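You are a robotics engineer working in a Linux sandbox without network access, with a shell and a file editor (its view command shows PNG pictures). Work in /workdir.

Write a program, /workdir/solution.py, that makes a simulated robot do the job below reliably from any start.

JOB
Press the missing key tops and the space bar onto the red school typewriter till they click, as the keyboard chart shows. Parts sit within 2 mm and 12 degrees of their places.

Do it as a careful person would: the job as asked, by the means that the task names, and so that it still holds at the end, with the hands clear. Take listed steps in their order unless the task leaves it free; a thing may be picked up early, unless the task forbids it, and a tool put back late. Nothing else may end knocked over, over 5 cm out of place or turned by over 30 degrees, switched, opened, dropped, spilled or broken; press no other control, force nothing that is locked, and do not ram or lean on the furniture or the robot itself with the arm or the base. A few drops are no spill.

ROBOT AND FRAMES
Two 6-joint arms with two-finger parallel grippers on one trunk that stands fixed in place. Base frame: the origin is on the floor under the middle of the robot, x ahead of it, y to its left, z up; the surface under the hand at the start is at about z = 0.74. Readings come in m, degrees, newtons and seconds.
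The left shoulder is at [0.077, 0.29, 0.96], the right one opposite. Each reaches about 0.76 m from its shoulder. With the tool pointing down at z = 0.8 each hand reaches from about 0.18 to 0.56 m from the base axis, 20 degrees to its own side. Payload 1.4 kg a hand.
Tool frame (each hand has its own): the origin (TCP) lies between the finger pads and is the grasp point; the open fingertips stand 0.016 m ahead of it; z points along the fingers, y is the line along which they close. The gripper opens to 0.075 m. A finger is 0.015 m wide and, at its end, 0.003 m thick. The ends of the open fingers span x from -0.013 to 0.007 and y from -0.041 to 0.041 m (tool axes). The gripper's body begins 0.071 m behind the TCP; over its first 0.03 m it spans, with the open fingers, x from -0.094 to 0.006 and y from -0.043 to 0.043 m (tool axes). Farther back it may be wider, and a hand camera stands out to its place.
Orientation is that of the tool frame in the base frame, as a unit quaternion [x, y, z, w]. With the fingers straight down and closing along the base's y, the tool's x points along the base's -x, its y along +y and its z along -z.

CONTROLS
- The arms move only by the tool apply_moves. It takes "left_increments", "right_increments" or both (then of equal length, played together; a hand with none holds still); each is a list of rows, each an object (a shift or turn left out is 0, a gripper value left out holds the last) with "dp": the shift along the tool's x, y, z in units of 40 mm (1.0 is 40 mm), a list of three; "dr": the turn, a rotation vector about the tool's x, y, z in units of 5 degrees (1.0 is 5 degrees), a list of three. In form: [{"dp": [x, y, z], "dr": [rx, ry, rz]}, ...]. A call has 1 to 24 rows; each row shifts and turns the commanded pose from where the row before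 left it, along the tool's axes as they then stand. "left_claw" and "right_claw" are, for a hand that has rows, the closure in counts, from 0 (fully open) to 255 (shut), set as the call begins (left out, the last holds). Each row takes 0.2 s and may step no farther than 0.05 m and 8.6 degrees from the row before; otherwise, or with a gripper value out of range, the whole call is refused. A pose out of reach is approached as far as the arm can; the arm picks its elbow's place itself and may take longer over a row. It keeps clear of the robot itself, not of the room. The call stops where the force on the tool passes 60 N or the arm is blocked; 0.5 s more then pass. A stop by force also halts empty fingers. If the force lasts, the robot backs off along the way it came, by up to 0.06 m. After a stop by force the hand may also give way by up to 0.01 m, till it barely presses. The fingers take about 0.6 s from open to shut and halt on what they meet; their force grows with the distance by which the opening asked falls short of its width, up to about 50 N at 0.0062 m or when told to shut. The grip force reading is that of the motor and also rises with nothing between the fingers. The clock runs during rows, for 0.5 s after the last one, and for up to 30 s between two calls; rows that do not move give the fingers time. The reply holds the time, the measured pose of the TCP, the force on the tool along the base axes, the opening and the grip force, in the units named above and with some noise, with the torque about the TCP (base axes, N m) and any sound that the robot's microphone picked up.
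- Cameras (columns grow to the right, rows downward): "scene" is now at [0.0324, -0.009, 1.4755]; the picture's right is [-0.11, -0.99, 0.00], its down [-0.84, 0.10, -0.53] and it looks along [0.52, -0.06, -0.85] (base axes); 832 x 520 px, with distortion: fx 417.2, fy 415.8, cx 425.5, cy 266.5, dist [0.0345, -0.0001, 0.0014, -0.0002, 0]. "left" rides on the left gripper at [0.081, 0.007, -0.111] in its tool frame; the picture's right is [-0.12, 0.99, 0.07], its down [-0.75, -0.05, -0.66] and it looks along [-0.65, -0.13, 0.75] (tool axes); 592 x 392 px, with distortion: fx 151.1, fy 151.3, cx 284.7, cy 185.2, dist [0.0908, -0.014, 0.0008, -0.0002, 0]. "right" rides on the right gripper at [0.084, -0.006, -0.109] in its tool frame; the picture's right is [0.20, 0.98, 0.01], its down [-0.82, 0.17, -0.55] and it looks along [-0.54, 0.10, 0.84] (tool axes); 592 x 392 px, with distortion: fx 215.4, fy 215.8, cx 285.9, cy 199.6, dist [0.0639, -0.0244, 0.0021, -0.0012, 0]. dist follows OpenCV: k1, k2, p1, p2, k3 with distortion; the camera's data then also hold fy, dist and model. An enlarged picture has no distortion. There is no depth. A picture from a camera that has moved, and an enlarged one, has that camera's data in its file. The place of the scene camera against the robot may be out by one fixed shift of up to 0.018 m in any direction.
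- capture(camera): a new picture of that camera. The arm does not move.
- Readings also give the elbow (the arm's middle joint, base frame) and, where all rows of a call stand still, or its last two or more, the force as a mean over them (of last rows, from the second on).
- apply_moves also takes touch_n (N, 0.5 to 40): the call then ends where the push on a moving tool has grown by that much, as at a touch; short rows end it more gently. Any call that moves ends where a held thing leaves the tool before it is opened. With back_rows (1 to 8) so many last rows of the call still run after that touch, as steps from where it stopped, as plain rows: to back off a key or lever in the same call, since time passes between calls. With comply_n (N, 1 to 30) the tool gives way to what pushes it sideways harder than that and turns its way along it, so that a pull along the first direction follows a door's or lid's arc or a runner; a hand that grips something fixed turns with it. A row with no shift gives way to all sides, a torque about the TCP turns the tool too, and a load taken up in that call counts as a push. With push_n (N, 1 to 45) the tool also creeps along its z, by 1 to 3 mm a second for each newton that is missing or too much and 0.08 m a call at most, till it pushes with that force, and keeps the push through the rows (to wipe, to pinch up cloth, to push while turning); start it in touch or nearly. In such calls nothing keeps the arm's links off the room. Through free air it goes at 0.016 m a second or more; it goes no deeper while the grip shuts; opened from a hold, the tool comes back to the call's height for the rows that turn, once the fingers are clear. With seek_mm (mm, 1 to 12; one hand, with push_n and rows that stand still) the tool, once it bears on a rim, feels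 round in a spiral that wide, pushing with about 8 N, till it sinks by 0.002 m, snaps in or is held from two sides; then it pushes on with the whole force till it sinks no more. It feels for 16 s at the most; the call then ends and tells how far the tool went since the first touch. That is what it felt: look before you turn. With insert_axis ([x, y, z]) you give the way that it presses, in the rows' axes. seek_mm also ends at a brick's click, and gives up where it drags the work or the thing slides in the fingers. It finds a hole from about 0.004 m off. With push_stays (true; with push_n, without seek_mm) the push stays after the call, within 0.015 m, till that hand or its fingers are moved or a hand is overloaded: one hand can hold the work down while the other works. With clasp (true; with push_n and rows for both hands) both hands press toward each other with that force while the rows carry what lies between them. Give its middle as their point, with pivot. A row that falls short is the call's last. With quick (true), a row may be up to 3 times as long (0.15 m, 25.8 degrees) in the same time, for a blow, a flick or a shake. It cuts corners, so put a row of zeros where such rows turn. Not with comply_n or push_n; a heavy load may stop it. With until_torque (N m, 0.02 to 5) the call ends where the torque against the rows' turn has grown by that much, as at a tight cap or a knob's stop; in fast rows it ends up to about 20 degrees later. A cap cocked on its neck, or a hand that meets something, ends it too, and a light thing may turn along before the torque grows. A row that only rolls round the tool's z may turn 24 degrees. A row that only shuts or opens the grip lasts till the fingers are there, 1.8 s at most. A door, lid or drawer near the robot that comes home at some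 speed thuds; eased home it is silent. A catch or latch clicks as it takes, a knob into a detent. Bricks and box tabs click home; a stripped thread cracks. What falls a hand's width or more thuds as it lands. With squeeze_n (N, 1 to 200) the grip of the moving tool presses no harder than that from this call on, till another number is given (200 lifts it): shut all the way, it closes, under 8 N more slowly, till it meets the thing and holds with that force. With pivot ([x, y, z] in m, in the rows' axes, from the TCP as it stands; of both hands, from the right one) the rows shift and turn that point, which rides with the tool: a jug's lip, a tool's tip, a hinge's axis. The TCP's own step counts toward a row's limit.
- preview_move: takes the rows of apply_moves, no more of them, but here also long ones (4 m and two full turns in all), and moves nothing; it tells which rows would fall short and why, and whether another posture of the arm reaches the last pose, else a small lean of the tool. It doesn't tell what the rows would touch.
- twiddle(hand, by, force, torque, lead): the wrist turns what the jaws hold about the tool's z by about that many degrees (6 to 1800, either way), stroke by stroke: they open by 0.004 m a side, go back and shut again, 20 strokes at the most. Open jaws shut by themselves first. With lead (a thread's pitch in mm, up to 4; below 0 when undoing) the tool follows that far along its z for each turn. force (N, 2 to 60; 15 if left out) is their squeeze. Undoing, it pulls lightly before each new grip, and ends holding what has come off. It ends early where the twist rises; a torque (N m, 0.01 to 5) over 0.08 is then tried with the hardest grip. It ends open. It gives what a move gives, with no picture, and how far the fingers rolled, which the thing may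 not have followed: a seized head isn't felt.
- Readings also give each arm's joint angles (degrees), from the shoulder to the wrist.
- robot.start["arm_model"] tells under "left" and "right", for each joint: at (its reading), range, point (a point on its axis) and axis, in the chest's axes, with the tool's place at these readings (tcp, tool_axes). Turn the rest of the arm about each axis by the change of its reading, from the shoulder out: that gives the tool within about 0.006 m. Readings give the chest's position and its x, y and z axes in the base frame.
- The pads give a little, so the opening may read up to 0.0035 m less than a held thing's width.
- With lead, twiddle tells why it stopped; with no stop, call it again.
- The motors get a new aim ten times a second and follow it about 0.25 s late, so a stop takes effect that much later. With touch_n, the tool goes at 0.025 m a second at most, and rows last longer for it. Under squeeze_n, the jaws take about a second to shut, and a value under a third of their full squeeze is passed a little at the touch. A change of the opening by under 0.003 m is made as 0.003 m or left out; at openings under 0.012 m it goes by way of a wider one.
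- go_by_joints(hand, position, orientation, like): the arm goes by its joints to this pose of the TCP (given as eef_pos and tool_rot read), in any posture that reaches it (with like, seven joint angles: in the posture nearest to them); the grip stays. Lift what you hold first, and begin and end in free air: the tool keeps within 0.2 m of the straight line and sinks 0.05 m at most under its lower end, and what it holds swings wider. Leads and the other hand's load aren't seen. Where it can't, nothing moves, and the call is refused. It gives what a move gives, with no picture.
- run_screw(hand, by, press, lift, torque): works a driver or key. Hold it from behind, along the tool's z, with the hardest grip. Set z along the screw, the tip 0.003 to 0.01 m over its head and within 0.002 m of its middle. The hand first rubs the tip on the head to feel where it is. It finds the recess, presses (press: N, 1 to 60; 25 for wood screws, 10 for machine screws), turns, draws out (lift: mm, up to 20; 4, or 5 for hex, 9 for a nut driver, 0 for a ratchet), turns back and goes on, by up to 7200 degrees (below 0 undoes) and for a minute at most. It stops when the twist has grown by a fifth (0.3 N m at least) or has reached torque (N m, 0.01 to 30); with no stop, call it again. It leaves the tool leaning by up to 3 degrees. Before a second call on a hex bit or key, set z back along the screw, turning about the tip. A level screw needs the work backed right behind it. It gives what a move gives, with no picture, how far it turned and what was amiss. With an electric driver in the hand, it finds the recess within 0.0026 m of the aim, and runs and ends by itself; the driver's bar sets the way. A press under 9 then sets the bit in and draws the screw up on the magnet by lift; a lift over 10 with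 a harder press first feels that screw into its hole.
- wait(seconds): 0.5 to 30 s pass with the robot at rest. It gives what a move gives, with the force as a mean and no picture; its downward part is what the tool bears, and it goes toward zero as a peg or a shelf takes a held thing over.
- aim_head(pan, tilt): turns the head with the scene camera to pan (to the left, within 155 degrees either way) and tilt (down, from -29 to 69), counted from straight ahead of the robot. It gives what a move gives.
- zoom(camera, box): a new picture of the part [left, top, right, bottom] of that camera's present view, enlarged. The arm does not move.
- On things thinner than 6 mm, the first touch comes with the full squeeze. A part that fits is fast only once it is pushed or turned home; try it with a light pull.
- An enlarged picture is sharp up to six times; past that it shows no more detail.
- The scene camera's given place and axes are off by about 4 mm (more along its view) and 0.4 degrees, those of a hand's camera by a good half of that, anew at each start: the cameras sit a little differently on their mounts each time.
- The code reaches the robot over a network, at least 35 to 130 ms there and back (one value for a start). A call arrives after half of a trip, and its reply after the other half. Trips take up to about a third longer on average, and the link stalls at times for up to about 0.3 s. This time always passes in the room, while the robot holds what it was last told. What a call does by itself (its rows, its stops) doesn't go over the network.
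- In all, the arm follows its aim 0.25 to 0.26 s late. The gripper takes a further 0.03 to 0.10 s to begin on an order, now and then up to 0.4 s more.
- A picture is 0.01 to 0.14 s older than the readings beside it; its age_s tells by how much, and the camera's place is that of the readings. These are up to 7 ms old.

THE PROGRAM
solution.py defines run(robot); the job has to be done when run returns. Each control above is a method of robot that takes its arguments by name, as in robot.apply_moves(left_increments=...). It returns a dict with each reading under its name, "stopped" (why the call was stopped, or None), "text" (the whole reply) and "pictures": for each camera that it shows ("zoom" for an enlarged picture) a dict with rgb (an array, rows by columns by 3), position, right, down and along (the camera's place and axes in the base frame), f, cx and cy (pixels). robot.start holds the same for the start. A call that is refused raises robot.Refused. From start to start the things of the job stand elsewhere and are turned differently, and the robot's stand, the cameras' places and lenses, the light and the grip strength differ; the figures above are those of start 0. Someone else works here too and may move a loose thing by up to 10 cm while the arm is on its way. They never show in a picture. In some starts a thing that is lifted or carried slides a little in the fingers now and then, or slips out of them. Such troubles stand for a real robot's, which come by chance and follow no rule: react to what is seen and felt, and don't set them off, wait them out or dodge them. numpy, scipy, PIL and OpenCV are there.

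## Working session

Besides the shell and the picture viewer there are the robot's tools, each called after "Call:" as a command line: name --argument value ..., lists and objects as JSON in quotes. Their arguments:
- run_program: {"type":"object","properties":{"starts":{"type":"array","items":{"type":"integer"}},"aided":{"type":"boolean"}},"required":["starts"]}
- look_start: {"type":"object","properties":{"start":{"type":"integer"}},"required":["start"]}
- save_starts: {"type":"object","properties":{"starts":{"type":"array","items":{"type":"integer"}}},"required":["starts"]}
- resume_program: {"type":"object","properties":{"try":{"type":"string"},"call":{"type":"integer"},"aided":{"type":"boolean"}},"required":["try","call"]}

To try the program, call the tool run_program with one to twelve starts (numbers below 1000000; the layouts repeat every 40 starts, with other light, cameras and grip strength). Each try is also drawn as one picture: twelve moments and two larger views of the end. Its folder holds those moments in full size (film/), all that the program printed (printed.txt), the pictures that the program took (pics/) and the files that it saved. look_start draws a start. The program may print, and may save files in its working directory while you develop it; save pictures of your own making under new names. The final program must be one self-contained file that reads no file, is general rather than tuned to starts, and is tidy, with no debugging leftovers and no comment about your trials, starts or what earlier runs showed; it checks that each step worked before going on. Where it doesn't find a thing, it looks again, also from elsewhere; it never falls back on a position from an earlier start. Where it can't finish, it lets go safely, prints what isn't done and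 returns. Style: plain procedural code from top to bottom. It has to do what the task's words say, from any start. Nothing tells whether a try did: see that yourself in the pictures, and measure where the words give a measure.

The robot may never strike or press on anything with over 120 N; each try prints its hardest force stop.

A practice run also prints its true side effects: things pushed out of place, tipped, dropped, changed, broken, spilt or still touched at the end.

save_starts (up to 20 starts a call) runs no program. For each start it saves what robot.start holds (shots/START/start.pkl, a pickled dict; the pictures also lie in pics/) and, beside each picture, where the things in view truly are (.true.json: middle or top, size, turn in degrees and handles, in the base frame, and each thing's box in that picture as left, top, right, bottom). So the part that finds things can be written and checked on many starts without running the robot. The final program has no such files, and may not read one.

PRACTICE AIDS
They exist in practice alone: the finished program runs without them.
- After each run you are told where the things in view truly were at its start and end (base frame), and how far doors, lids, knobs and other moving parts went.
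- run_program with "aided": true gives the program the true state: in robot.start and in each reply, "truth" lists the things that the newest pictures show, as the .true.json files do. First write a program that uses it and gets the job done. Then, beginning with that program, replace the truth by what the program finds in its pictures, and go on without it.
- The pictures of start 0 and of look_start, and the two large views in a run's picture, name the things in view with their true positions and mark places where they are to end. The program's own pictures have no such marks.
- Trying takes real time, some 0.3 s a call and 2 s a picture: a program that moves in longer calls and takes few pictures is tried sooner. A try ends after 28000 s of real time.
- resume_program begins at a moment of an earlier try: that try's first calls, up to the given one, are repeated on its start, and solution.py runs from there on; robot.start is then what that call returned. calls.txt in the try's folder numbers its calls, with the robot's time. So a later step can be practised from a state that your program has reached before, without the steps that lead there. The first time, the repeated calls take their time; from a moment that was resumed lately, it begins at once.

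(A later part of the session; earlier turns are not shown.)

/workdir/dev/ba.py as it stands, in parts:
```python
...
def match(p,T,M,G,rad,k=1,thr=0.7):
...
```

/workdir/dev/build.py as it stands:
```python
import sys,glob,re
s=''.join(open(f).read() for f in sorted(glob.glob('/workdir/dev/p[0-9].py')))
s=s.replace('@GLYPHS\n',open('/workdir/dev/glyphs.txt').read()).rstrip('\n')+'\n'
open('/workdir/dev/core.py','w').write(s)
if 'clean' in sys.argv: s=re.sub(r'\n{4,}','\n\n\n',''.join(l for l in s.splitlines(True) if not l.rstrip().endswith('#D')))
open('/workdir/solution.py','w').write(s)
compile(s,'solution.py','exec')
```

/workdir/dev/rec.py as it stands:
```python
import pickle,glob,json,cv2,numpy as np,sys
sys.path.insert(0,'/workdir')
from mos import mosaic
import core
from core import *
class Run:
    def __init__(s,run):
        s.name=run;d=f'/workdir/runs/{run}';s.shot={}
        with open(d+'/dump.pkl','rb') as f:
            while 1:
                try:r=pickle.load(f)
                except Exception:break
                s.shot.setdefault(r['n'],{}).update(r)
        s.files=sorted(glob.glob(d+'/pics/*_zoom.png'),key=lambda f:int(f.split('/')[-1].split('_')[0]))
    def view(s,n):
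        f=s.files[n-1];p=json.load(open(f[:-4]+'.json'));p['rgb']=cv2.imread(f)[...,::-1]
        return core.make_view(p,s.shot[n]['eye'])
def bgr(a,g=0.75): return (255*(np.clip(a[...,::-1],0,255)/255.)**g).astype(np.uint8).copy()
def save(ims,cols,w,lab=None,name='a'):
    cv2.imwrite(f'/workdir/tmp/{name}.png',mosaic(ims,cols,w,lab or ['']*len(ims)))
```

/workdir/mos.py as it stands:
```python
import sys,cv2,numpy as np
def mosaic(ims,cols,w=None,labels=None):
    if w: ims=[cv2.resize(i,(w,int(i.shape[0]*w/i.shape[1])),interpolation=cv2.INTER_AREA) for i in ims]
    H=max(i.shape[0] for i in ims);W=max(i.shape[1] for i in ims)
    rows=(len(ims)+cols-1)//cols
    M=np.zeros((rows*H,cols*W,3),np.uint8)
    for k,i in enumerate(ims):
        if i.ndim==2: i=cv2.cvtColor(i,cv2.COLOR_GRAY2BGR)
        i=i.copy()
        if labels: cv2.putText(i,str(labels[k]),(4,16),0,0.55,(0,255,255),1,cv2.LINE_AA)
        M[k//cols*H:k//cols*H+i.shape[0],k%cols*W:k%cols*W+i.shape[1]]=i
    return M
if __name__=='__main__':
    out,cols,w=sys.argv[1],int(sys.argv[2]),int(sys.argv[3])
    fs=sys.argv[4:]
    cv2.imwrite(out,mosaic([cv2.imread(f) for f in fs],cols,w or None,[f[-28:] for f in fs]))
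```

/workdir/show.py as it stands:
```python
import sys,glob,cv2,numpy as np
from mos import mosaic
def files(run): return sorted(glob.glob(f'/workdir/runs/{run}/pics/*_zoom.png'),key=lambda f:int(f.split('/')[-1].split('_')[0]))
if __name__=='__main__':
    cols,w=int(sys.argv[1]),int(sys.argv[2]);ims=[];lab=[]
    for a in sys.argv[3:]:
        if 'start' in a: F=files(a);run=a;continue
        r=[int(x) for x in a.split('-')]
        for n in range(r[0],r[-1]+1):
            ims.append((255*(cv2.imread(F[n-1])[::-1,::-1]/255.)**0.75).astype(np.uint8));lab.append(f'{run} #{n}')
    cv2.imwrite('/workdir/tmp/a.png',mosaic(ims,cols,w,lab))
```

```bash
cd /workdir; python3 dev/build.py; ls; ls runs 2>/dev/null | tail -3; cat dev/sm.py; cat dev/lg.sh; cat dev/ev.py
```

```text
__pycache__
dev
mos.py
pics
runs
shots
show.py
solution.py
start0
tmp
017_start7
017_start8
017_start9
import sys,re,glob
for run in sys.argv[1:]:
  for d in sorted(glob.glob('/workdir/runs/%s/log.txt'%run)):
    t=open(d).read();print('==',d.split('/')[-2],*re.findall(r'\d size (\S+)\n',t));ok=0
    for b in re.split(r'\n(?= *[\d.]+ PART)',t)[1:]:
        m=re.match(r' *([\d.]+) PART (space bar|\S+) (\S)\S+ (\S+) (\S+) (\S+)',b)
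        snd=re.findall(r"heard'?:? '?([a-z, ]+)",b);sb=re.findall(r'SETBACK (.*)',b);se=re.findall(r'SEATED \S+ (\S+) (\S+)',b)
        if se and se[0][0]=='True' and float(se[0][1])>.7 and snd==['snap']: ok+=1;continue
        if 'approach' not in b and not sb: print(' ',m[2],'unreach',m[4],end=';');continue
        ns=re.findall(r'#(\d+)',b)
        print('  %s %s %s q%.0f l%.0f #%s-%s'%(m[1],m[2],m[3],float(m[5]),float(m[6]),ns[0],ns[-1]),'grip',*re.findall(r'gripped (\S+ \S+ \S+)',b),'held',*re.findall(r'held (#\d+ \S+)',b),'push',*[re.sub(' +',' ',x) for x in re.findall(r'pushed (\[.*?\])',b)],snd,*sb,*[x[1] for x in se])
    print('  ok',ok)
#!/bin/bash
awk -v a=$2 -v b=$3 '$1+0>=a && $1+0<=b' /workdir/runs/$1/log.txt | sed -E "s/ +/ /g; s/\[ /[/g; s/ \]/]/g; s/'stopped': //; s/stopped in row [0-9]+ \([a-z]+ hand\)://; s/the (left|right) tool went since the first touch/went/" | cut -c1-${4:-150}
from rec import *
import re
for pat in sys.argv[1:]:
  for d in sorted(glob.glob('/workdir/runs/'+pat)):
    R=Run(d.split('/')[-1]);t=open(d+'/log.txt').read();cur={};what={};p=''
    for l in t.splitlines():
        m=re.search(r'PART (space bar|\S+)',l)
        if m:p=m[1]
        for n in re.findall(r'#(\d+)',l):cur[int(n)]=p;what[int(n)]=' '.join(l.split()[:2])
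    last={};print('==',R.name)
    for n,s in R.shot.items():
        ev=[]
        for q in s.get('truth') or []:
            k=q['name'].replace('letter ','').replace(' key top','').upper()
            if 'RACK' in k or k=='SHIFT':continue
            c=np.array(q['centre'])*1000
            if k in last:
                c0,n0=last[k]
                if norm(c-c0)>4 and not any(cur.get(j,'').upper()==k for j in range(n0,n+1)): ev.append('%s %s t%d(#%d)'%(k[-10:],np.round(c-c0).astype(int).tolist(),q['tilt'],n0))
            last[k]=c,n
        if ev:print(' #%d'%n,cur.get(n),what.get(n),*ev)
```

Call:
run_program --starts '[40,1,2,4,6,8,10,45]' --aided true

```text
start 40: the program ran to its end; ended at 779 s after 815 calls; force stops 0; side effects: none; picture: runs/018_start40/film.png
truly, at the start (base frame, m): red school typewriter middle [0.537, -0.037, 0.816], turned -87.0 degrees; space bar middle [0.507, -0.298, 0.762], turned -87.0 degrees; letter a key top middle [0.383, -0.304, 0.761], turned -87.0 degrees; letter s key top middle [0.452, 0.314, 0.761], turned -89.0 degrees; letter d key top middle [0.37, 0.265, 0.761], turned -89.0 degrees; letter f key top middle [0.426, -0.349, 0.761], turned -87.0 degrees; letter g key top middle [0.413, 0.218, 0.761], turned -89.0 degrees; letter h key top middle [0.385, -0.351, 0.761], turned -87.0 degrees; letter j key top middle [0.424, -0.302, 0.761], turned -87.0 degrees; letter k key top middle [0.454, 0.219, 0.761], turned -89.0 degrees; letter l key top middle [0.411, 0.313, 0.761], turned -89.0 degrees; letter z key top middle [0.371, 0.217, 0.761], turned -89.0 degrees; letter x key top middle [0.465, -0.3, 0.761], turned -87.0 degrees; letter c key top middle [0.422, -0.255, 0.761],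 turned -87.0 degrees; letter v key top middle [0.369, 0.312, 0.761], turned -89.0 degrees; letter b key top middle [0.463, -0.253, 0.761], turned -87.0 degrees
truly, at the end (base frame, m): red school typewriter middle [0.537, -0.037, 0.816], turned -87.0 degrees; space bar middle [0.416, -0.06, 0.775], turned -87.0 degrees; letter a key top middle [0.449, 0.029, 0.787], turned -87.0 degrees; letter s key top middle [0.45, 0.011, 0.787], turned -87.0 degrees; letter d key top middle [0.451, -0.007, 0.787], turned -86.0 degrees; letter f key top middle [0.452, -0.025, 0.787], turned -85.0 degrees; letter g key top middle [0.453, -0.043, 0.787], turned -91.0 degrees; letter h key top middle [0.454, -0.061, 0.787], turned -87.0 degrees; letter j key top middle [0.455, -0.079, 0.787], turned -86.0 degrees; letter k key top middle [0.456, -0.097, 0.787], turned -87.0 degrees; letter l key top middle [0.457, -0.115, 0.787], turned -86.0 degrees; letter z key top middle [0.431, 0.022, 0.778], turned -86.0 degrees; letter x key top middle [0.432, 0.004, 0.778], turned -89.0 degrees; letter c key top middle [0.433, -0.014, 0.778], turned -86.0 degrees; letter v key top middle [0.434, -0.033, 0.778], turned -87.0 degrees; letter b key top middle [0.435, -0.051, 0.778], turned -87.0 degrees
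not done: ['K']

start 1: the program ran to its end; ended at 642 s after 644 calls; force stops 0; side effects: none; picture: runs/018_start1/film.png
truly, at the start (base frame, m): red school typewriter middle [0.445, -0.122, 0.818], turned -86.0 degrees; space bar middle [0.427, -0.364, 0.768], turned 114.0 degrees; letter a key top middle [0.32, -0.412, 0.767], turned -66.0 degrees; letter s key top middle [0.402, 0.215, 0.767], turned -88.0 degrees; letter d key top middle [0.326, 0.167, 0.767], turned -88.0 degrees; letter f key top middle [0.374, -0.437, 0.767], turned -66.0 degrees; letter g key top middle [0.367, 0.124, 0.767], turned -88.0 degrees; letter h key top middle [0.338, -0.453, 0.767], turned -66.0 degrees; letter j key top middle [0.356, -0.396, 0.767], turned -66.0 degrees; letter k key top middle [0.406, 0.125, 0.767], turned -88.0 degrees; letter l key top middle [0.363, 0.213, 0.767], turned -88.0 degrees; letter z key top middle [0.327, 0.122, 0.767], turned -88.0 degrees; letter x key top middle [0.391, -0.38, 0.767], turned -66.0 degrees; letter c key top middle [0.337, -0.355, 0.767], turned -66.0 degrees; letter v key top middle [0.324, 0.211, 0.767], turned -88.0 degrees; letter b key top middle [0.373, -0.339, 0.767], turned -66.0 degrees
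truly, at the end (base frame, m): red school typewriter middle [0.445, -0.122, 0.818], turned -86.0 degrees; space bar middle [0.331, -0.145, 0.78], turned -85.0 degrees; letter a key top middle [0.36, -0.061, 0.791], turned -87.0 degrees; letter s key top middle [0.362, -0.078, 0.791], turned -84.0 degrees; letter d key top middle [0.363, -0.095, 0.791], turned -86.0 degrees; letter f key top middle [0.364, -0.112, 0.791], turned -87.0 degrees; letter g key top middle [0.366, -0.129, 0.791], turned -85.0 degrees; letter h key top middle [0.367, -0.146, 0.791], turned -87.0 degrees; letter j key top middle [0.356, -0.396, 0.767], turned -66.0 degrees; letter k key top middle [0.37, -0.18, 0.791], turned -86.0 degrees; letter l key top middle [0.366, -0.2, 0.791], turned -60.0 degrees; letter z key top middle [0.343, -0.068, 0.783], turned -85.0 degrees; letter x key top middle [0.345, -0.085, 0.783], turned -86.0 degrees; letter c key top middle [0.337, -0.355, 0.767], turned -66.0 degrees; letter v key top middle [0.347, -0.12, 0.783], turned -84.0 degrees; letter b key top middle [0.349, -0.137, 0.783], turned -87.0 degrees
not done: ['C', 'L', 'J', 'G']

start 2: the program ran to its end; ended at 780 s after 798 calls; force stops 0; side effects: none; picture: runs/018_start2/film.png
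truly, at the start (base frame, m): red school typewriter middle [0.575, 0.031, 0.809], turned -72.0 degrees; space bar middle [0.557, -0.288, 0.755], turned -87.0 degrees; letter a key top middle [0.432, -0.294, 0.754], turned -87.0 degrees; letter s key top middle [0.448, 0.343, 0.754], turned -68.0 degrees; letter d key top middle [0.39, 0.267, 0.754], turned -68.0 degrees; letter f key top middle [0.476, -0.34, 0.754], turned -87.0 degrees; letter g key top middle [0.446, 0.239, 0.754], turned -68.0 degrees; letter h key top middle [0.434, -0.342, 0.754], turned -87.0 degrees; letter j key top middle [0.474, -0.292, 0.754], turned -87.0 degrees; letter k key top middle [0.485, 0.255, 0.754], turned -68.0 degrees; letter l key top middle [0.41, 0.327, 0.754], turned -68.0 degrees; letter z key top middle [0.408, 0.223, 0.754], turned -68.0 degrees; letter x key top middle [0.515, -0.29, 0.754], turned -87.0 degrees; letter c key top middle [0.471, -0.245, 0.754], turned -87.0 degrees; letter v key top middle [0.372, 0.311, 0.754], turned -68.0 degrees; letter b key top middle [0.513, -0.243, 0.754], turned -87.0 degrees
truly, at the end (base frame, m): red school typewriter middle [0.577, 0.028, 0.809], turned -71.0 degrees; space bar middle [0.466, -0.027, 0.768], turned -71.0 degrees; letter a key top middle [0.473, 0.068, 0.78], turned -72.0 degrees; letter s key top middle [0.479, 0.051, 0.78], turned -71.0 degrees; letter d key top middle [0.485, 0.034, 0.78], turned -71.0 degrees; letter f key top middle [0.491, 0.017, 0.78], turned -71.0 degrees; letter g key top middle [0.497, 0.0, 0.78], turned -71.0 degrees; letter h key top middle [0.503, -0.018, 0.78], turned -71.0 degrees; letter j key top middle [0.509, -0.035, 0.78], turned -71.0 degrees; letter k key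 top middle [0.515, -0.052, 0.78], turned -72.0 degrees; letter l key top middle [0.521, -0.069, 0.78], turned -71.0 degrees; letter z key top middle [0.458, 0.056, 0.771], turned -71.0 degrees; letter x key top middle [0.464, 0.039, 0.771], turned -71.0 degrees; letter c key top middle [0.47, 0.021, 0.771], turned -71.0 degrees; letter v key top middle [0.476, 0.004, 0.771], turned -70.0 degrees; letter b key top middle [0.482, -0.014, 0.771], turned -70.0 degrees
not done: []

start 4: the program ran to its end; ended at 604 s after 584 calls; force stops 0; side effects: none; picture: runs/018_start4/film.png
truly, at the start (base frame, m): red school typewriter middle [0.527, -0.079, 0.805], turned -100.0 degrees; space bar middle [0.428, -0.373, 0.752], turned 98.0 degrees; letter a key top middle [0.309, -0.391, 0.752], turned -82.0 degrees; letter s key top middle [0.489, 0.208, 0.752], turned -107.0 degrees; letter d key top middle [0.398, 0.188, 0.752], turned -107.0 degrees; letter f key top middle [0.355, -0.431, 0.752], turned -82.0 degrees; letter g key top middle [0.423, 0.132, 0.752], turned -107.0 degrees; letter h key top middle [0.316, -0.437, 0.752], turned -82.0 degrees; letter j key top middle [0.349, -0.385, 0.752], turned -82.0 degrees; letter k key top middle [0.461, 0.12, 0.752], turned -107.0 degrees; letter l key top middle [0.45, 0.22, 0.752], turned -107.0 degrees; letter z key top middle [0.384, 0.144, 0.752], turned -107.0 degrees; letter x key top middle [0.388, -0.379, 0.752], turned -82.0 degrees; letter c key top middle [0.342, -0.34, 0.752], turned -82.0 degrees; letter v key top middle [0.412, 0.232, 0.752], turned -107.0 degrees; letter b key top middle [0.382, -0.334, 0.752], turned -82.0 degrees
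truly, at the end (base frame, m): red school typewriter middle [0.529, -0.08, 0.805], turned -100.0 degrees; space bar middle [0.41, -0.075, 0.765], turned -100.0 degrees; letter a key top middle [0.309, -0.393, 0.752], turned -85.0 degrees; letter s key top middle [0.457, -0.015, 0.777], turned -100.0 degrees; letter d key top middle [0.398, 0.188, 0.752], turned -107.0 degrees; letter f key top middle [0.451, -0.05, 0.777], turned -99.0 degrees; letter g key top middle [0.448, -0.067, 0.777], turned -100.0 degrees; letter h key top middle [0.445, -0.084, 0.777], turned -98.0 degrees; letter j key top middle [0.442, -0.101, 0.777], turned -98.0 degrees; letter k key top middle [0.439, -0.119, 0.777], turned -100.0 degrees; letter l key top middle [0.437, -0.136, 0.777], turned -101.0 degrees; letter z key top middle [0.384, 0.144, 0.752], turned -107.0 degrees; letter x key top middle [0.439, -0.018, 0.768], turned -100.0 degrees; letter c key top middle [0.342, -0.341, 0.752], turned -81.0 degrees; letter v key top middle [0.432, -0.054, 0.768], turned -100.0 degrees; letter b key top middle [0.429, -0.071, 0.768], turned -100.0 degrees
not done: ['SHIFT', 'M', 'C', 'Z', 'K', 'D', 'A']

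start 6: the program ran to its end; ended at 644 s after 630 calls; force stops 0; side effects: none; picture: runs/018_start6/film.png
truly, at the start (base frame, m): red school typewriter middle [0.498, 0.033, 0.815], turned -75.0 degrees; space bar middle [0.423, -0.291, 0.762], turned -94.0 degrees; letter a key top middle [0.302, -0.282, 0.762], turned -94.0 degrees; letter s key top middle [0.424, 0.347, 0.762], turned -98.0 degrees; letter d key top middle [0.337, 0.313, 0.762], turned -98.0 degrees; letter f key top middle [0.339, -0.331, 0.762], turned -94.0 degrees; letter g key top middle [0.37, 0.262, 0.762], turned -98.0 degrees; letter h key top middle [0.299, -0.328, 0.762], turned -94.0 degrees; letter j key top middle [0.343, -0.285, 0.762], turned -94.0 degrees; letter k key top middle [0.41, 0.256, 0.762], turned -98.0 degrees; letter l key top middle [0.384, 0.353, 0.762], turned -98.0 degrees; letter z key top middle [0.33, 0.268, 0.762], turned -98.0 degrees; letter x key top middle [0.383, -0.288, 0.762], turned -94.0 degrees; letter c key top middle [0.346, -0.239, 0.762], turned -94.0 degrees; letter v key top middle [0.344, 0.359, 0.762], turned -98.0 degrees; letter b key top middle [0.386, -0.242, 0.762], turned -94.0 degrees
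truly, at the end (base frame, m): red school typewriter middle [0.498, 0.033, 0.815], turned -75.0 degrees; space bar middle [0.387, -0.012, 0.775], turned -75.0 degrees; letter a key top middle [0.401, 0.08, 0.787], turned -75.0 degrees; letter s key top middle [0.405, 0.063, 0.787], turned -76.0 degrees; letter d key top middle [0.41, 0.046, 0.787], turned -74.0 degrees; letter f key top middle [0.414, 0.029, 0.787], turned -75.0 degrees; letter g key top middle [0.371, 0.262, 0.762], turned -98.0 degrees; letter h key top middle [0.423, -0.005, 0.787], turned -75.0 degrees; letter j key top middle [0.428, -0.022, 0.787], turned -75.0 degrees; letter k key top middle [0.432, -0.039, 0.787], turned -72.0 degrees; letter l key top middle [0.437, -0.056, 0.787], turned -76.0 degrees; letter z key top middle [0.385, 0.069, 0.778], turned -75.0 degrees; letter x key top middle [0.39, 0.052, 0.778], turned -75.0 degrees; letter c key top middle [0.394, 0.035, 0.778], turned -75.0 degrees; letter v key top middle [0.399, 0.017, 0.778], turned -73.0 degrees; letter b key top middle [0.403, 0.0, 0.778], turned -75.0 degrees
not done: ['M', 'G']

start 8: the program crashed; ended at 46 s after 60 calls; force stops 0; side effects: none; picture: runs/018_start8/film.png
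truly, at the start (base frame, m): red school typewriter middle [0.666, -0.088, 0.821], turned -105.0 degrees; space bar middle [0.566, -0.379, 0.769], turned -100.0 degrees; letter a key top middle [0.448, -0.357, 0.769], turned -100.0 degrees; letter s key top middle [0.603, 0.231, 0.769], turned -102.0 degrees; letter d key top middle [0.515, 0.203, 0.769], turned -102.0 degrees; letter f key top middle [0.48, -0.409, 0.769], turned -100.0 degrees; letter g key top middle [0.545, 0.15, 0.769], turned -102.0 degrees; letter h key top middle [0.44, -0.402, 0.769], turned -100.0 degrees; letter j key top middle [0.488, -0.364, 0.769], turned -100.0 degrees; letter k key top middle [0.584, 0.142, 0.769], turned -102.0 degrees; letter l key top middle [0.563, 0.239, 0.769], turned -102.0 degrees; letter z key top middle [0.506, 0.158, 0.769], turned -102.0 degrees; letter x key top middle [0.527, -0.372, 0.769], turned -100.0 degrees; letter c key top middle [0.496, -0.32, 0.769], turned -100.0 degrees; letter v key top middle [0.524, 0.248, 0.769], turned -102.0 degrees; letter b key top middle [0.535, -0.327, 0.769], turned -100.0 degrees
truly, at the end (base frame, m): red school typewriter middle [0.666, -0.088, 0.821], turned -105.0 degrees; space bar middle [0.566, -0.379, 0.769], turned -100.0 degrees; letter a key top middle [0.448, -0.357, 0.769], turned -100.0 degrees; letter f key top middle [0.48, -0.409, 0.769], turned -100.0 degrees; letter h key top middle [0.44, -0.402, 0.769], turned -100.0 degrees; letter j key top middle [0.488, -0.364, 0.769], turned -100.0 degrees; letter x key top middle [0.527, -0.372, 0.769], turned -100.0 degrees; letter c key top middle [0.496, -0.32, 0.769], turned -100.0 degrees; letter b key top middle [0.535, -0.327, 0.769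], turned -100.0 degrees; letter m key top middle [0.457, -0.312, 0.769], turned -100.0 degrees; shift key top middle [0.519, -0.417, 0.769], turned -100.0 degrees; key top rack middle [0.499, -0.367, 0.758], turned -100.0 degrees; keyboard chart middle [0.818, -0.533, 0.881], turned -97.0 degrees; key top rack middle [0.551, 0.195, 0.758], turned -102.0 degrees
Traceback (most recent call last):
  File "solution.py", line 964, in run
    calibrate_both(job)
    ~~~~~~~~~~~~~~^^^^^
  File "solution.py", line 731, in calibrate_both
    ratio = np.mean([calibrate(job, hand) for hand in HANDS])
                     ~~~~~~~~~^^^^^^^^^^^
  File "solution.py", line 706, in calibrate
    approach(job, hand, rack, shift(*lane), tips, height, width=0)
    ~~~~~~~~^^^^^^^^^^^^^^^^^^^^^^^^^^^^^^^^^^^^^^^^^^^^^^^^^^^^^^
  File "solution.py", line 816, in approach
    raise Setback("lost from sight")
<run_path>.Setback: lost from sight

start 10: the program crashed; ended at 12 s after 16 calls; force stops 0; side effects: none; picture: runs/018_start10/film.png
truly, at the start (base frame, m): red school typewriter middle [0.606, 0.053, 0.821], turned -95.0 degrees; space bar middle [0.562, -0.209, 0.769], turned 106.0 degrees; letter a key top middle [0.448, -0.241, 0.769], turned -74.0 degrees; letter s key top middle [0.549, 0.439, 0.769], turned -96.0 degrees; letter d key top middle [0.465, 0.401, 0.769], turned -96.0 degrees; letter f key top middle [0.498, -0.274, 0.769], turned -74.0 degrees; letter g key top middle [0.5, 0.352, 0.769], turned -96.0 degrees; letter h key top middle [0.46, -0.285, 0.769], turned -74.0 degrees; letter j key top middle [0.486, -0.231, 0.769], turned -74.0 degrees; letter k key top middle [0.54, 0.348, 0.769], turned -96.0 degrees; letter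 l key top middle [0.509, 0.442, 0.769], turned -96.0 degrees; letter z key top middle [0.461, 0.356, 0.769], turned -96.0 degrees; letter x key top middle [0.524, -0.22, 0.769], turned -74.0 degrees; letter c key top middle [0.474, -0.187, 0.769], turned -74.0 degrees; letter v key top middle [0.47, 0.446, 0.769], turned -96.0 degrees; letter b key top middle [0.512, -0.176, 0.769], turned -74.0 degrees
truly, at the end (base frame, m): red school typewriter middle [0.606, 0.053, 0.821], turned -95.0 degrees; space bar middle [0.562, -0.209, 0.769], turned 106.0 degrees; letter a key top middle [0.448, -0.241, 0.769], turned -74.0 degrees; letter s key top middle [0.549, 0.439, 0.769], turned -96.0 degrees; letter d key top middle [0.465, 0.401, 0.769], turned -96.0 degrees; letter f key top middle [0.498, -0.274, 0.769], turned -74.0 degrees; letter g key top middle [0.5, 0.352, 0.769], turned -96.0 degrees; letter h key top middle [0.46, -0.285, 0.769], turned -74.0 degrees; letter j key top middle [0.486, -0.231, 0.769], turned -74.0 degrees; letter k key top middle [0.54, 0.348, 0.769], turned -96.0 degrees; letter l key top middle [0.509, 0.442, 0.769], turned -96.0 degrees; letter z key top middle [0.461, 0.356, 0.769], turned -96.0 degrees; letter x key top middle [0.524, -0.22, 0.769], turned -74.0 degrees; letter c key top middle [0.474, -0.187, 0.769], turned -74.0 degrees; letter v key top middle [0.47, 0.446, 0.769], turned -96.0 degrees; letter b key top middle [0.512, -0.176, 0.769], turned -74.0 degrees
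Traceback (most recent call last):
  File "solution.py", line 964, in run
    calibrate_both(job)
    ~~~~~~~~~~~~~~^^^^^
  File "solution.py", line 731, in calibrate_both
    ratio = np.mean([calibrate(job, hand) for hand in HANDS])
                     ~~~~~~~~~^^^^^^^^^^^
  File "solution.py", line 703, in calibrate
    read_rack(job, hand, rack)
    ~~~~~~~~~^^^^^^^^^^^^^^^^^
  File "solution.py", line 650, in read_rack
    view = overlook(job, hand, rack)
  File "solution.py", line 643, in overlook
    raise Setback("lost from sight")
<run_path>.Setback: lost from sight

start 45: the program ran to its end; ended at 554 s after 556 calls; force stops 0; side effects: none; picture: runs/018_start45/film.png
truly, at the start (base frame, m): red school typewriter middle [0.544, -0.013, 0.817], turned -92.0 degrees; space bar middle [0.507, -0.308, 0.765], turned 94.0 degrees; letter a key top middle [0.388, -0.317, 0.765], turned -86.0 degrees; letter s key top middle [0.456, 0.327, 0.765], turned -85.0 degrees; letter d key top middle [0.381, 0.274, 0.765], turned -85.0 degrees; letter f key top middle [0.431, -0.359, 0.765], turned -86.0 degrees; letter g key top middle [0.425, 0.232, 0.765], turned -85.0 degrees; letter h key top middle [0.392, -0.362, 0.765], turned -86.0 degrees; letter j key top middle [0.428, -0.314, 0.765], turned -86.0 degrees; letter k key top middle [0.465, 0.236, 0.765], turned -85.0 degrees; letter l key top middle [0.417, 0.323, 0.765], turned -85.0 degrees; letter z key top middle [0.386, 0.229, 0.765], turned -85.0 degrees; letter x key top middle [0.467, -0.311, 0.765], turned -86.0 degrees; letter c key top middle [0.424, -0.269, 0.765], turned -86.0 degrees; letter v key top middle [0.377, 0.319, 0.765], turned -85.0 degrees; letter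 b key top middle [0.464, -0.265, 0.765], turned -86.0 degrees
truly, at the end (base frame, m): red school typewriter middle [0.544, -0.013, 0.817], turned -92.0 degrees; space bar middle [0.426, -0.025, 0.778], turned 88.0 degrees; letter a key top middle [0.388, -0.318, 0.765], turned -85.0 degrees; letter s key top middle [0.464, 0.04, 0.789], turned -91.0 degrees; letter d key top middle [0.382, 0.273, 0.765], turned -90.0 degrees; letter f key top middle [0.463, 0.005, 0.789], turned -92.0 degrees; letter g key top middle [0.463, -0.012, 0.789], turned -91.0 degrees; letter h key top middle [0.463, -0.029, 0.789], turned -92.0 degrees; letter j key top middle [0.462, -0.046, 0.789], turned -91.0 degrees; letter k key top middle [0.462, -0.064, 0.789], turned -92.0 degrees; letter l key top middle [0.461, -0.081, 0.789], turned -92.0 degrees; letter z key top middle [0.386, 0.227, 0.765], turned -83.0 degrees; letter x key top middle [0.446, 0.034, 0.781], turned -92.0 degrees; letter c key top middle [0.446, 0.017, 0.781], turned -91.0 degrees; letter v key top middle [0.378, 0.318, 0.765], turned -82.0 degrees; letter b key top middle [0.445, -0.019, 0.781], turned -92.0 degrees
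not done: ['M', 'V', 'Z', 'D', 'A']
```

```bash
cd /workdir; cat > dev/sm.py <<'E'
import sys,re,glob
for run in sys.argv[1:]:
  for d in sorted(glob.glob('/workdir/runs/%s/log.txt'%run)):
    t=open(d).read();print('==',d.split('/')[-2],*re.findall(r'\d size (\S+)\n',t));ok=0
    for b in re.split(r'\n(?= *[\d.]+ PART)',t)[1:]:
        m=re.match(r' *([\d.]+) PART (space bar|\S+) (\S)\S+ (\S+) (\S+) (\S+)',b)
        snd=re.findall(r"heard'?:? '?([a-z, ]+)",b);sb=re.findall(r'SETBACK (.*)',b);se=re.findall(r'SEATED \S+ (\S+) (\S+)',b)
        low=re.findall(r'lower (\S+) \[ *(\S+) +(\S+) +(\S+?) *\]',b);pu=re.findall(r'pushed (\[.*?\])',b)
        if se and se[0][0]=='True' and float(se[0][1])>.7 and snd==['snap'] and len(low)<=2 and len(pu)==1: ok+=1;continue
        if 'approach' not in b and not sb: print(' ',m[2],'unreach',m[4],end=';');continue
        ns=re.findall(r'#(\d+)',b) or ['?']
        print('  %s %s %s q%.0f l%.0f #%s-%s'%(m[1],m[2],m[3],float(m[5]),float(m[6]),ns[0],ns[-1]),'grip',*re.findall(r'gripped (\S+ \S+)',b),*re.findall(r'opening (\S+)',b),'held',*re.findall(r'held (#\d+ \S+)',b)[:1],'low',*['%s:%.1f'%(x[0],float(x[3])) for x in low],'push',len(pu),','.join(snd),*sb,*[x[1] for x in se])
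    print('  ok',ok)
E
python3 dev/sm.py '018_*'
```

```text
== 018_start1 0.9246
  353.2 L l q-90 l35 #179-192 grip 12.1 12.02 held #188 12.1 low 0:4.5 0:4.1 0:3.8 push 0  it fell off its stem
  420.4 H r q0 l28 #207-226 grip 13.1 13.22 held #215 13.0 low 0:5.0 0:5.0 0:5.0 0:2.4 push 1 snap 0.97
  458.4 G r q0 l28 #227-247 grip 13.3 13.22 held #237 13.3 low 0:5.4 0:1.1 push 3 snap 0.96
  ok 14
== 018_start10
  ok 0
== 018_start2 0.9890
  44.1 space bar r q90 l10 #25-45 grip 14.4 14.83 held #35 14.1 low 0:3.8 push 3 snap 1
  338.1 Z l q0 l28 #165-190 grip 14.1 14.14 held #177 14.1 low 0:5.0 0:5.0 0:5.0 0:4.0 0:1.5 push 1 snap 0.97
  411.9 L l q0 l28 #207-216 grip 14.1 14.14 held #215 14.1 low 0:2.8 push 0 
  621.2 F r q0 l28 #309-335 grip 14.1 14.14 held #317 13.7 low 0:4.7 0:4.6 0:4.6 0:5.2 0:5.1 0:5.0 1.6:3.5 push 1 snap 0.97
  ok 16
== 018_start4 0.9831
  96.8 SHIFT r q0 l28 #48-69 grip 15.9 16.32 held #58 15.9 low 0:2.2 push 3 snap 0.89
  371.5 K l q0 l32 #173-199 grip 13.5 14.06 held #187 13.5 low 0:1.4 push 3  0.96
  ok 12
== 018_start40 1.0281
  44.7 space bar r q90 l10 #28-47 grip 14.4 15.42 held #37 14.0 low 0:2.8 push 3 snap 1
  128.5 M r q0 l28 #66-97 grip 14.0 14.7 held #78 14.0 low 0:5.8 0:5.7 0:5.6 0:5.9 0:5.9 0:5.7 1.6:2.5 push 1 snap 0.97
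  466.4 K l q0 l40 #242-269 grip 14.0 14.7 held #258 13.7 low 0:5.7 0:0.2 push 3 snap 0.96
  554.7 H r q0 l28 #286-307 grip 14.0 14.7 held #295 13.7 low 0:4.8 0:4.6 0:4.3 0:2.9 push 1 snap 0.97
  ok 15
== 018_start45 0.9564
  72.7 SHIFT r q0 l28 #38-62 grip 15.8 15.88 held #45 15.8 low 0:5.7 0:5.6 0:5.5 0:5.0 0:4.9 0:4.8 1.6:2.2 push 1 snap 0.91
  399.3 H r q0 l28 #192-212 grip 13.5 13.68 held #199 13.2 low 0:5.4 0:5.4 0:5.2 0:4.4 0:2.1 push 1 snap 0.97
  512.8 S l q0 l28 #249-268 grip 13.5 13.68 held #261 13.5 low 0:4.8 0:4.1 0:1.5 push 1 snap 0.99
  ok 11
== 018_start6 0.9579
  77.3 SHIFT r q0 l28 #43-58 grip 16.0 15.9 held #50 16.0 low 0:4.0 0:4.0 0:3.9 push 1 snap 0.97
  177.8 V l q0 l28 #89-107 grip 13.6 13.7 held #100 13.3 low 0:3.7 push 2 snap 0.96
  381.3 K l q0 l28 #183-201 grip 13.6 13.7 held #193 13.6 low 0:3.9 0:2.4 push 2 snap 0.95
  517.9 D l q0 l24 #245-259 grip 13.6 13.7 held #252 13.6 low 0:2.2 push 2 snap 0.96
  582.2 A r q90 l25 #273-302 grip 12.6 12.45 held #282 12.6 low 0:4.5 0:4.3 0:4.7 0:4.8 0:4.6 0:4.6 1.6:3.8 push 1 snap 0.93
  ok 12
== 018_start8
  ok 0
```

```bash
cd /workdir; for s in 4 45 8 10; do echo == $s; dev/lg.sh 018_start$s 0 47 130 | grep -v -E "sight|align"; done
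```

```text
== 4
 4.8 spot #1 spot_rack 0.9
 4.8 found #2 (7, 7, 57, 57, 0.19) [450.45 167.45 771.08] -108.92
 4.8 spot #3 spot_keyboard 0.88
 4.8 found #4 (24, 24, 0, 0, 0.45) [532.16 -99.48 749.42] -101.7
 9.8 spot #5 spot_rack 0.49
 9.8 spot #6 spot_rack 0.51
 9.8 spot #7 spot_rack 0.48
 15.6 spot #8 spot_rack 0.54
 21.5 spot #9 spot_rack 0.52
 21.5 spot #10 spot_rack 0.52
 21.5 spot #11 spot_rack 0.51
 26.4 spot #12 spot_rack 0.55
 26.4 spot #13 spot_rack 0.55
 28.0 spot #14 spot_rack 0.85
 28.0 found #15 (7, 7, 52, 52, 0.14) [343.65 -393.52 759.61] -79.05
 30.9 overlook left 0 10 #16 (7, 7, 58, 58, 0.12) [4.0, 2.6, -7.8]
 30.9 peg 7 A [0.5 0.43]
 30.9 peg 8 Z [0.6 0.58]
 30.9 peg 6 V [0.83 0.29]
 30.9 peg 5 G [0.87 0.63]
 30.9 bar 0
 32.7 approach 75 #17 (6, 6, 55, 55, 0.08) [-2.7, -11.1, -1.1]
 34.0 approach 40 #19 (7, 7, 55, 55, 0.07) [1.0, -3.6, 1.0]
 35.1 approach 12 #21 (7, 7, 49, 49, 0.07) [1.4, -2.6, -0.6]
 37.9 ! {" touch"}
 38.7 touch 0.9820 size 0.9878 [-1.7, 0.3, 3.1] #23 (7, 7, 46, 47, 0.07) [0.5, -1.8, -0.4]
 43.1 overlook left 30 30 #24 (19, 19, 0, 0, 0.08) [23.1, 3.4, 1.0]
== 45
 5.2 spot #1 spot_rack 0.89
 5.2 found #2 (7, 7, 56, 56, 0.14) [427.7 273.36 767.9] -85.95
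 5.2 spot #3 spot_keyboard 0.89
 5.2 found #4 (24, 24, 0, 0, 0.46) [547.18 -33.3 741.79] -92.76
 10.2 spot #5 spot_rack 0.86
 10.2 found #6 (7, 7, 64, 64, 0.13) [427.39 -318.6 767.4] -85.44
 14.9 overlook left 15 5 #7 (7, 7, 49, 49, 0.12) [-3.5, -0.5, -2.6]
 14.9 peg 8 A [0.54 0.56]
 14.9 peg 7 D [0.76 0.62]
 14.9 peg 6 V [0.74 0.29]
 14.9 bar 0
 16.7 approach 75 #8 (6, 6, 58, 58, 0.09) [-0.0, -3.1, 0.7]
 18.0 approach 40 #10 (6, 6, 58, 58, 0.08) [2.6, -0.8, 0.4]
 19.1 approach 12 #12 (6, 6, 53, 54, 0.08) [0.6, -1.3, 0.3]
 21.2 ! {" touch"}
 22.0 touch 1.0231 size 0.9481 [-0.5, 0.4, 4.2] #14 (5, 5, 52, 52, 0.08) [-2.8, 1.3, 1.0]
 26.6 overlook left 15 25 #15 (22, 22, 0, 0, 0.13) [-2.2, 5.8, 10.6]
 32.8 overlook right 15 5 #16 (5, 5, 48, 48, 0.14) [0.5, -0.8, 1.6]
 32.8 peg 6 M [0.79 0.43]
 32.8 peg 7 V [0.47 0.52]
 32.8 bar 17
 34.6 approach 75 #17 (7, 7, 32, 32, 0.08) [-2.0, 1.1, -0.6]
 35.9 approach 40 #19 (7, 7, 32, 32, 0.07) [0.6, -0.0, -0.1]
 37.0 approach 12 #21 (7, 7, 33, 33, 0.06) [0.4, 0.0, 0.3]
 39.4 ! {" touch"}
 40.2 touch 1.0055 size 0.9647 [-0.8, 0.2, 4.1] #23 (7, 7, 33, 33, 0.06) [-4.3, 0.0, 0.3]
 44.4 overlook right 0 20 #24 (18, 18, 0, 0, 0.24) [-9.6, -5.3, -7.5]
 44.4 size 0.9564
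 44.4 PART space bar right 35.0 90.0 10.0 [8. -124.6] 2.79
== 8
 4.5 spot #1 spot_rack 0.56
 4.5 spot #2 spot_rack 0.53
 4.5 spot #3 spot_keyboard 0.62
 4.5 spot #4 spot_rack 0.47
 4.5 spot #5 spot_keyboard 0.8
 4.5 found #6 (22, 22, 0, 0, 0.4) [687.03 -90.86 762.4] -101.52
 4.5 spot #6 spot_rack 0.54
 4.5 spot #7 spot_rack 0.48
 4.5 spot #8 spot_rack 0.5
 10.4 spot #9 spot_rack 0.89
 10.4 found #10 (7, 7, 64, 64, 0.13) [483.88 -361.56 766.24] -94.72
 10.4 spot #11 spot_rack 0.56
 10.4 spot #12 spot_rack 0.55
 10.4 spot #13 spot_rack 0.58
 16.1 spot #14 spot_rack 0.86
 16.1 found #15 (7, 7, 52, 52, 0.14) [542.18 186.71 765.36] -98.97
 17.7 overlook left 0 15 #16 (7, 7, 56, 56, 0.1) [1.0, 8.1, 6.0]
 17.7 bar 0
 19.7 approach 75 #17 (9, 9, 57, 57, 0.06) [-6.1, 1.7, 4.1]
 20.8 approach 40 #19 (9, 9, 54, 54, 0.05) [-2.2, -0.3, 0.4]
 21.7 approach 12 #21 (9, 9, 49, 51, 0.05) [-2.4, -0.1, 0.7]
 22.8 ! {" touch"}
 23.6 touch 1.1129 size 0.8716 [-1.7, 0.0, 0.1] #23 (9, 9, 49, 51, 0.05) [-0.6, 0.1, -0.7]
 27.6 LOST #24 (1, 1, 0, 0, 21.98) None
 27.6 spot #25 spot_keyboard 0.84
 27.6 found #26 (24, 24, 0, 0, 0.08) [645.67 -98.54 749.29] -104.61
 27.6 overlook left 15 45 #27 (22, 22, 0, 0, 0.07) [-0.0, -0.0, 0.0]
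 34.3 overlook right 0 10 #28 (0, 0, 50, 51, 0.21) [6.9, 2.5, 2.6]
 34.3 peg 0 SHIFT [0.11 0.03]
 34.3 peg 1 M [-0. -0.06]
 34.3 peg 2 J [-0. 0.11]
 34.3 peg 3 H [-0. -0.06]
 34.3 peg 4 B [-0. 0.06]
 34.3 peg 5 F [-0. 0.22]
 34.3 peg 6 C [-0. 0.08]
 34.3 peg 7 X [-0. -0.06]
 34.3 peg 8 A [0.13 0.07]
 34.3 bar 4
 35.9 LOST #29 (0, 0, 33, 33, 21.76) None
 37.5 overlook right 0 10 #30 (0, 0, 43, 43, 0.48) [4.2, 0.1, 1.5]
 39.0 LOST #31 (0, 0, 34, 34, 21.75) None
 40.4 overlook right 0 10 #32 (0, 0, 42, 43, 0.85) [-0.6, -0.4, -0.9]
 41.9 LOST #33 (0, 0, 34, 34, 21.74) None
 43.3 overlook right 0 10 #34 (0, 0, 43, 43, 0.72) [-0.7, 0.1, -0.0]
 44.8 LOST #35 (0, 0, 34, 34, 21.76) None
 46.3 overlook right 0 10 #36 (0, 0, 41, 41, 1.24) [1.5, -0.5, 3.8]
== 10
 1.6 spot #1 spot_rack 0.83
 1.6 found #2 (7, 7, 63, 63, 0.25) [517.79 392.24 770.67] -99.26
 1.6 spot #3 spot_keyboard 0.81
 1.6 found #4 (21, 21, 0, 0, 0.41) [600.87 27.82 737.25] -98.3
 1.6 spot #4 spot_rack 0.55
 1.6 spot #5 spot_rack 0.55
 1.6 spot #6 spot_rack 0.54
 7.3 spot #7 spot_rack 0.85
 7.3 found #8 (7, 7, 64, 64, 0.13) [483.1 -247.02 764.03] -74.44
 11.9 LOST #9 (0, 0, 38, 38, 21.54) None
 11.9 spot #10 spot_rack 0.85
```

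```bash
cd /workdir/dev; cat show.py; python3 show.py 3 520 018_start4 5 6 16 ; cp ../tmp/a.png ../tmp/b.png; python3 show.py 3 520 018_start8 1 2 28 23;  cp ../tmp/a.png ../tmp/c.png; python3 show.py 3 520 018_start10 9 10 11
```

```text
cat: show.py: No such file or directory
python3.13: can't open file '/workdir/dev/show.py': [Errno 2] No such file or directory
python3.13: can't open file '/workdir/dev/show.py': [Errno 2] No such file or directory
python3.13: can't open file '/workdir/dev/show.py': [Errno 2] No such file or directory
```

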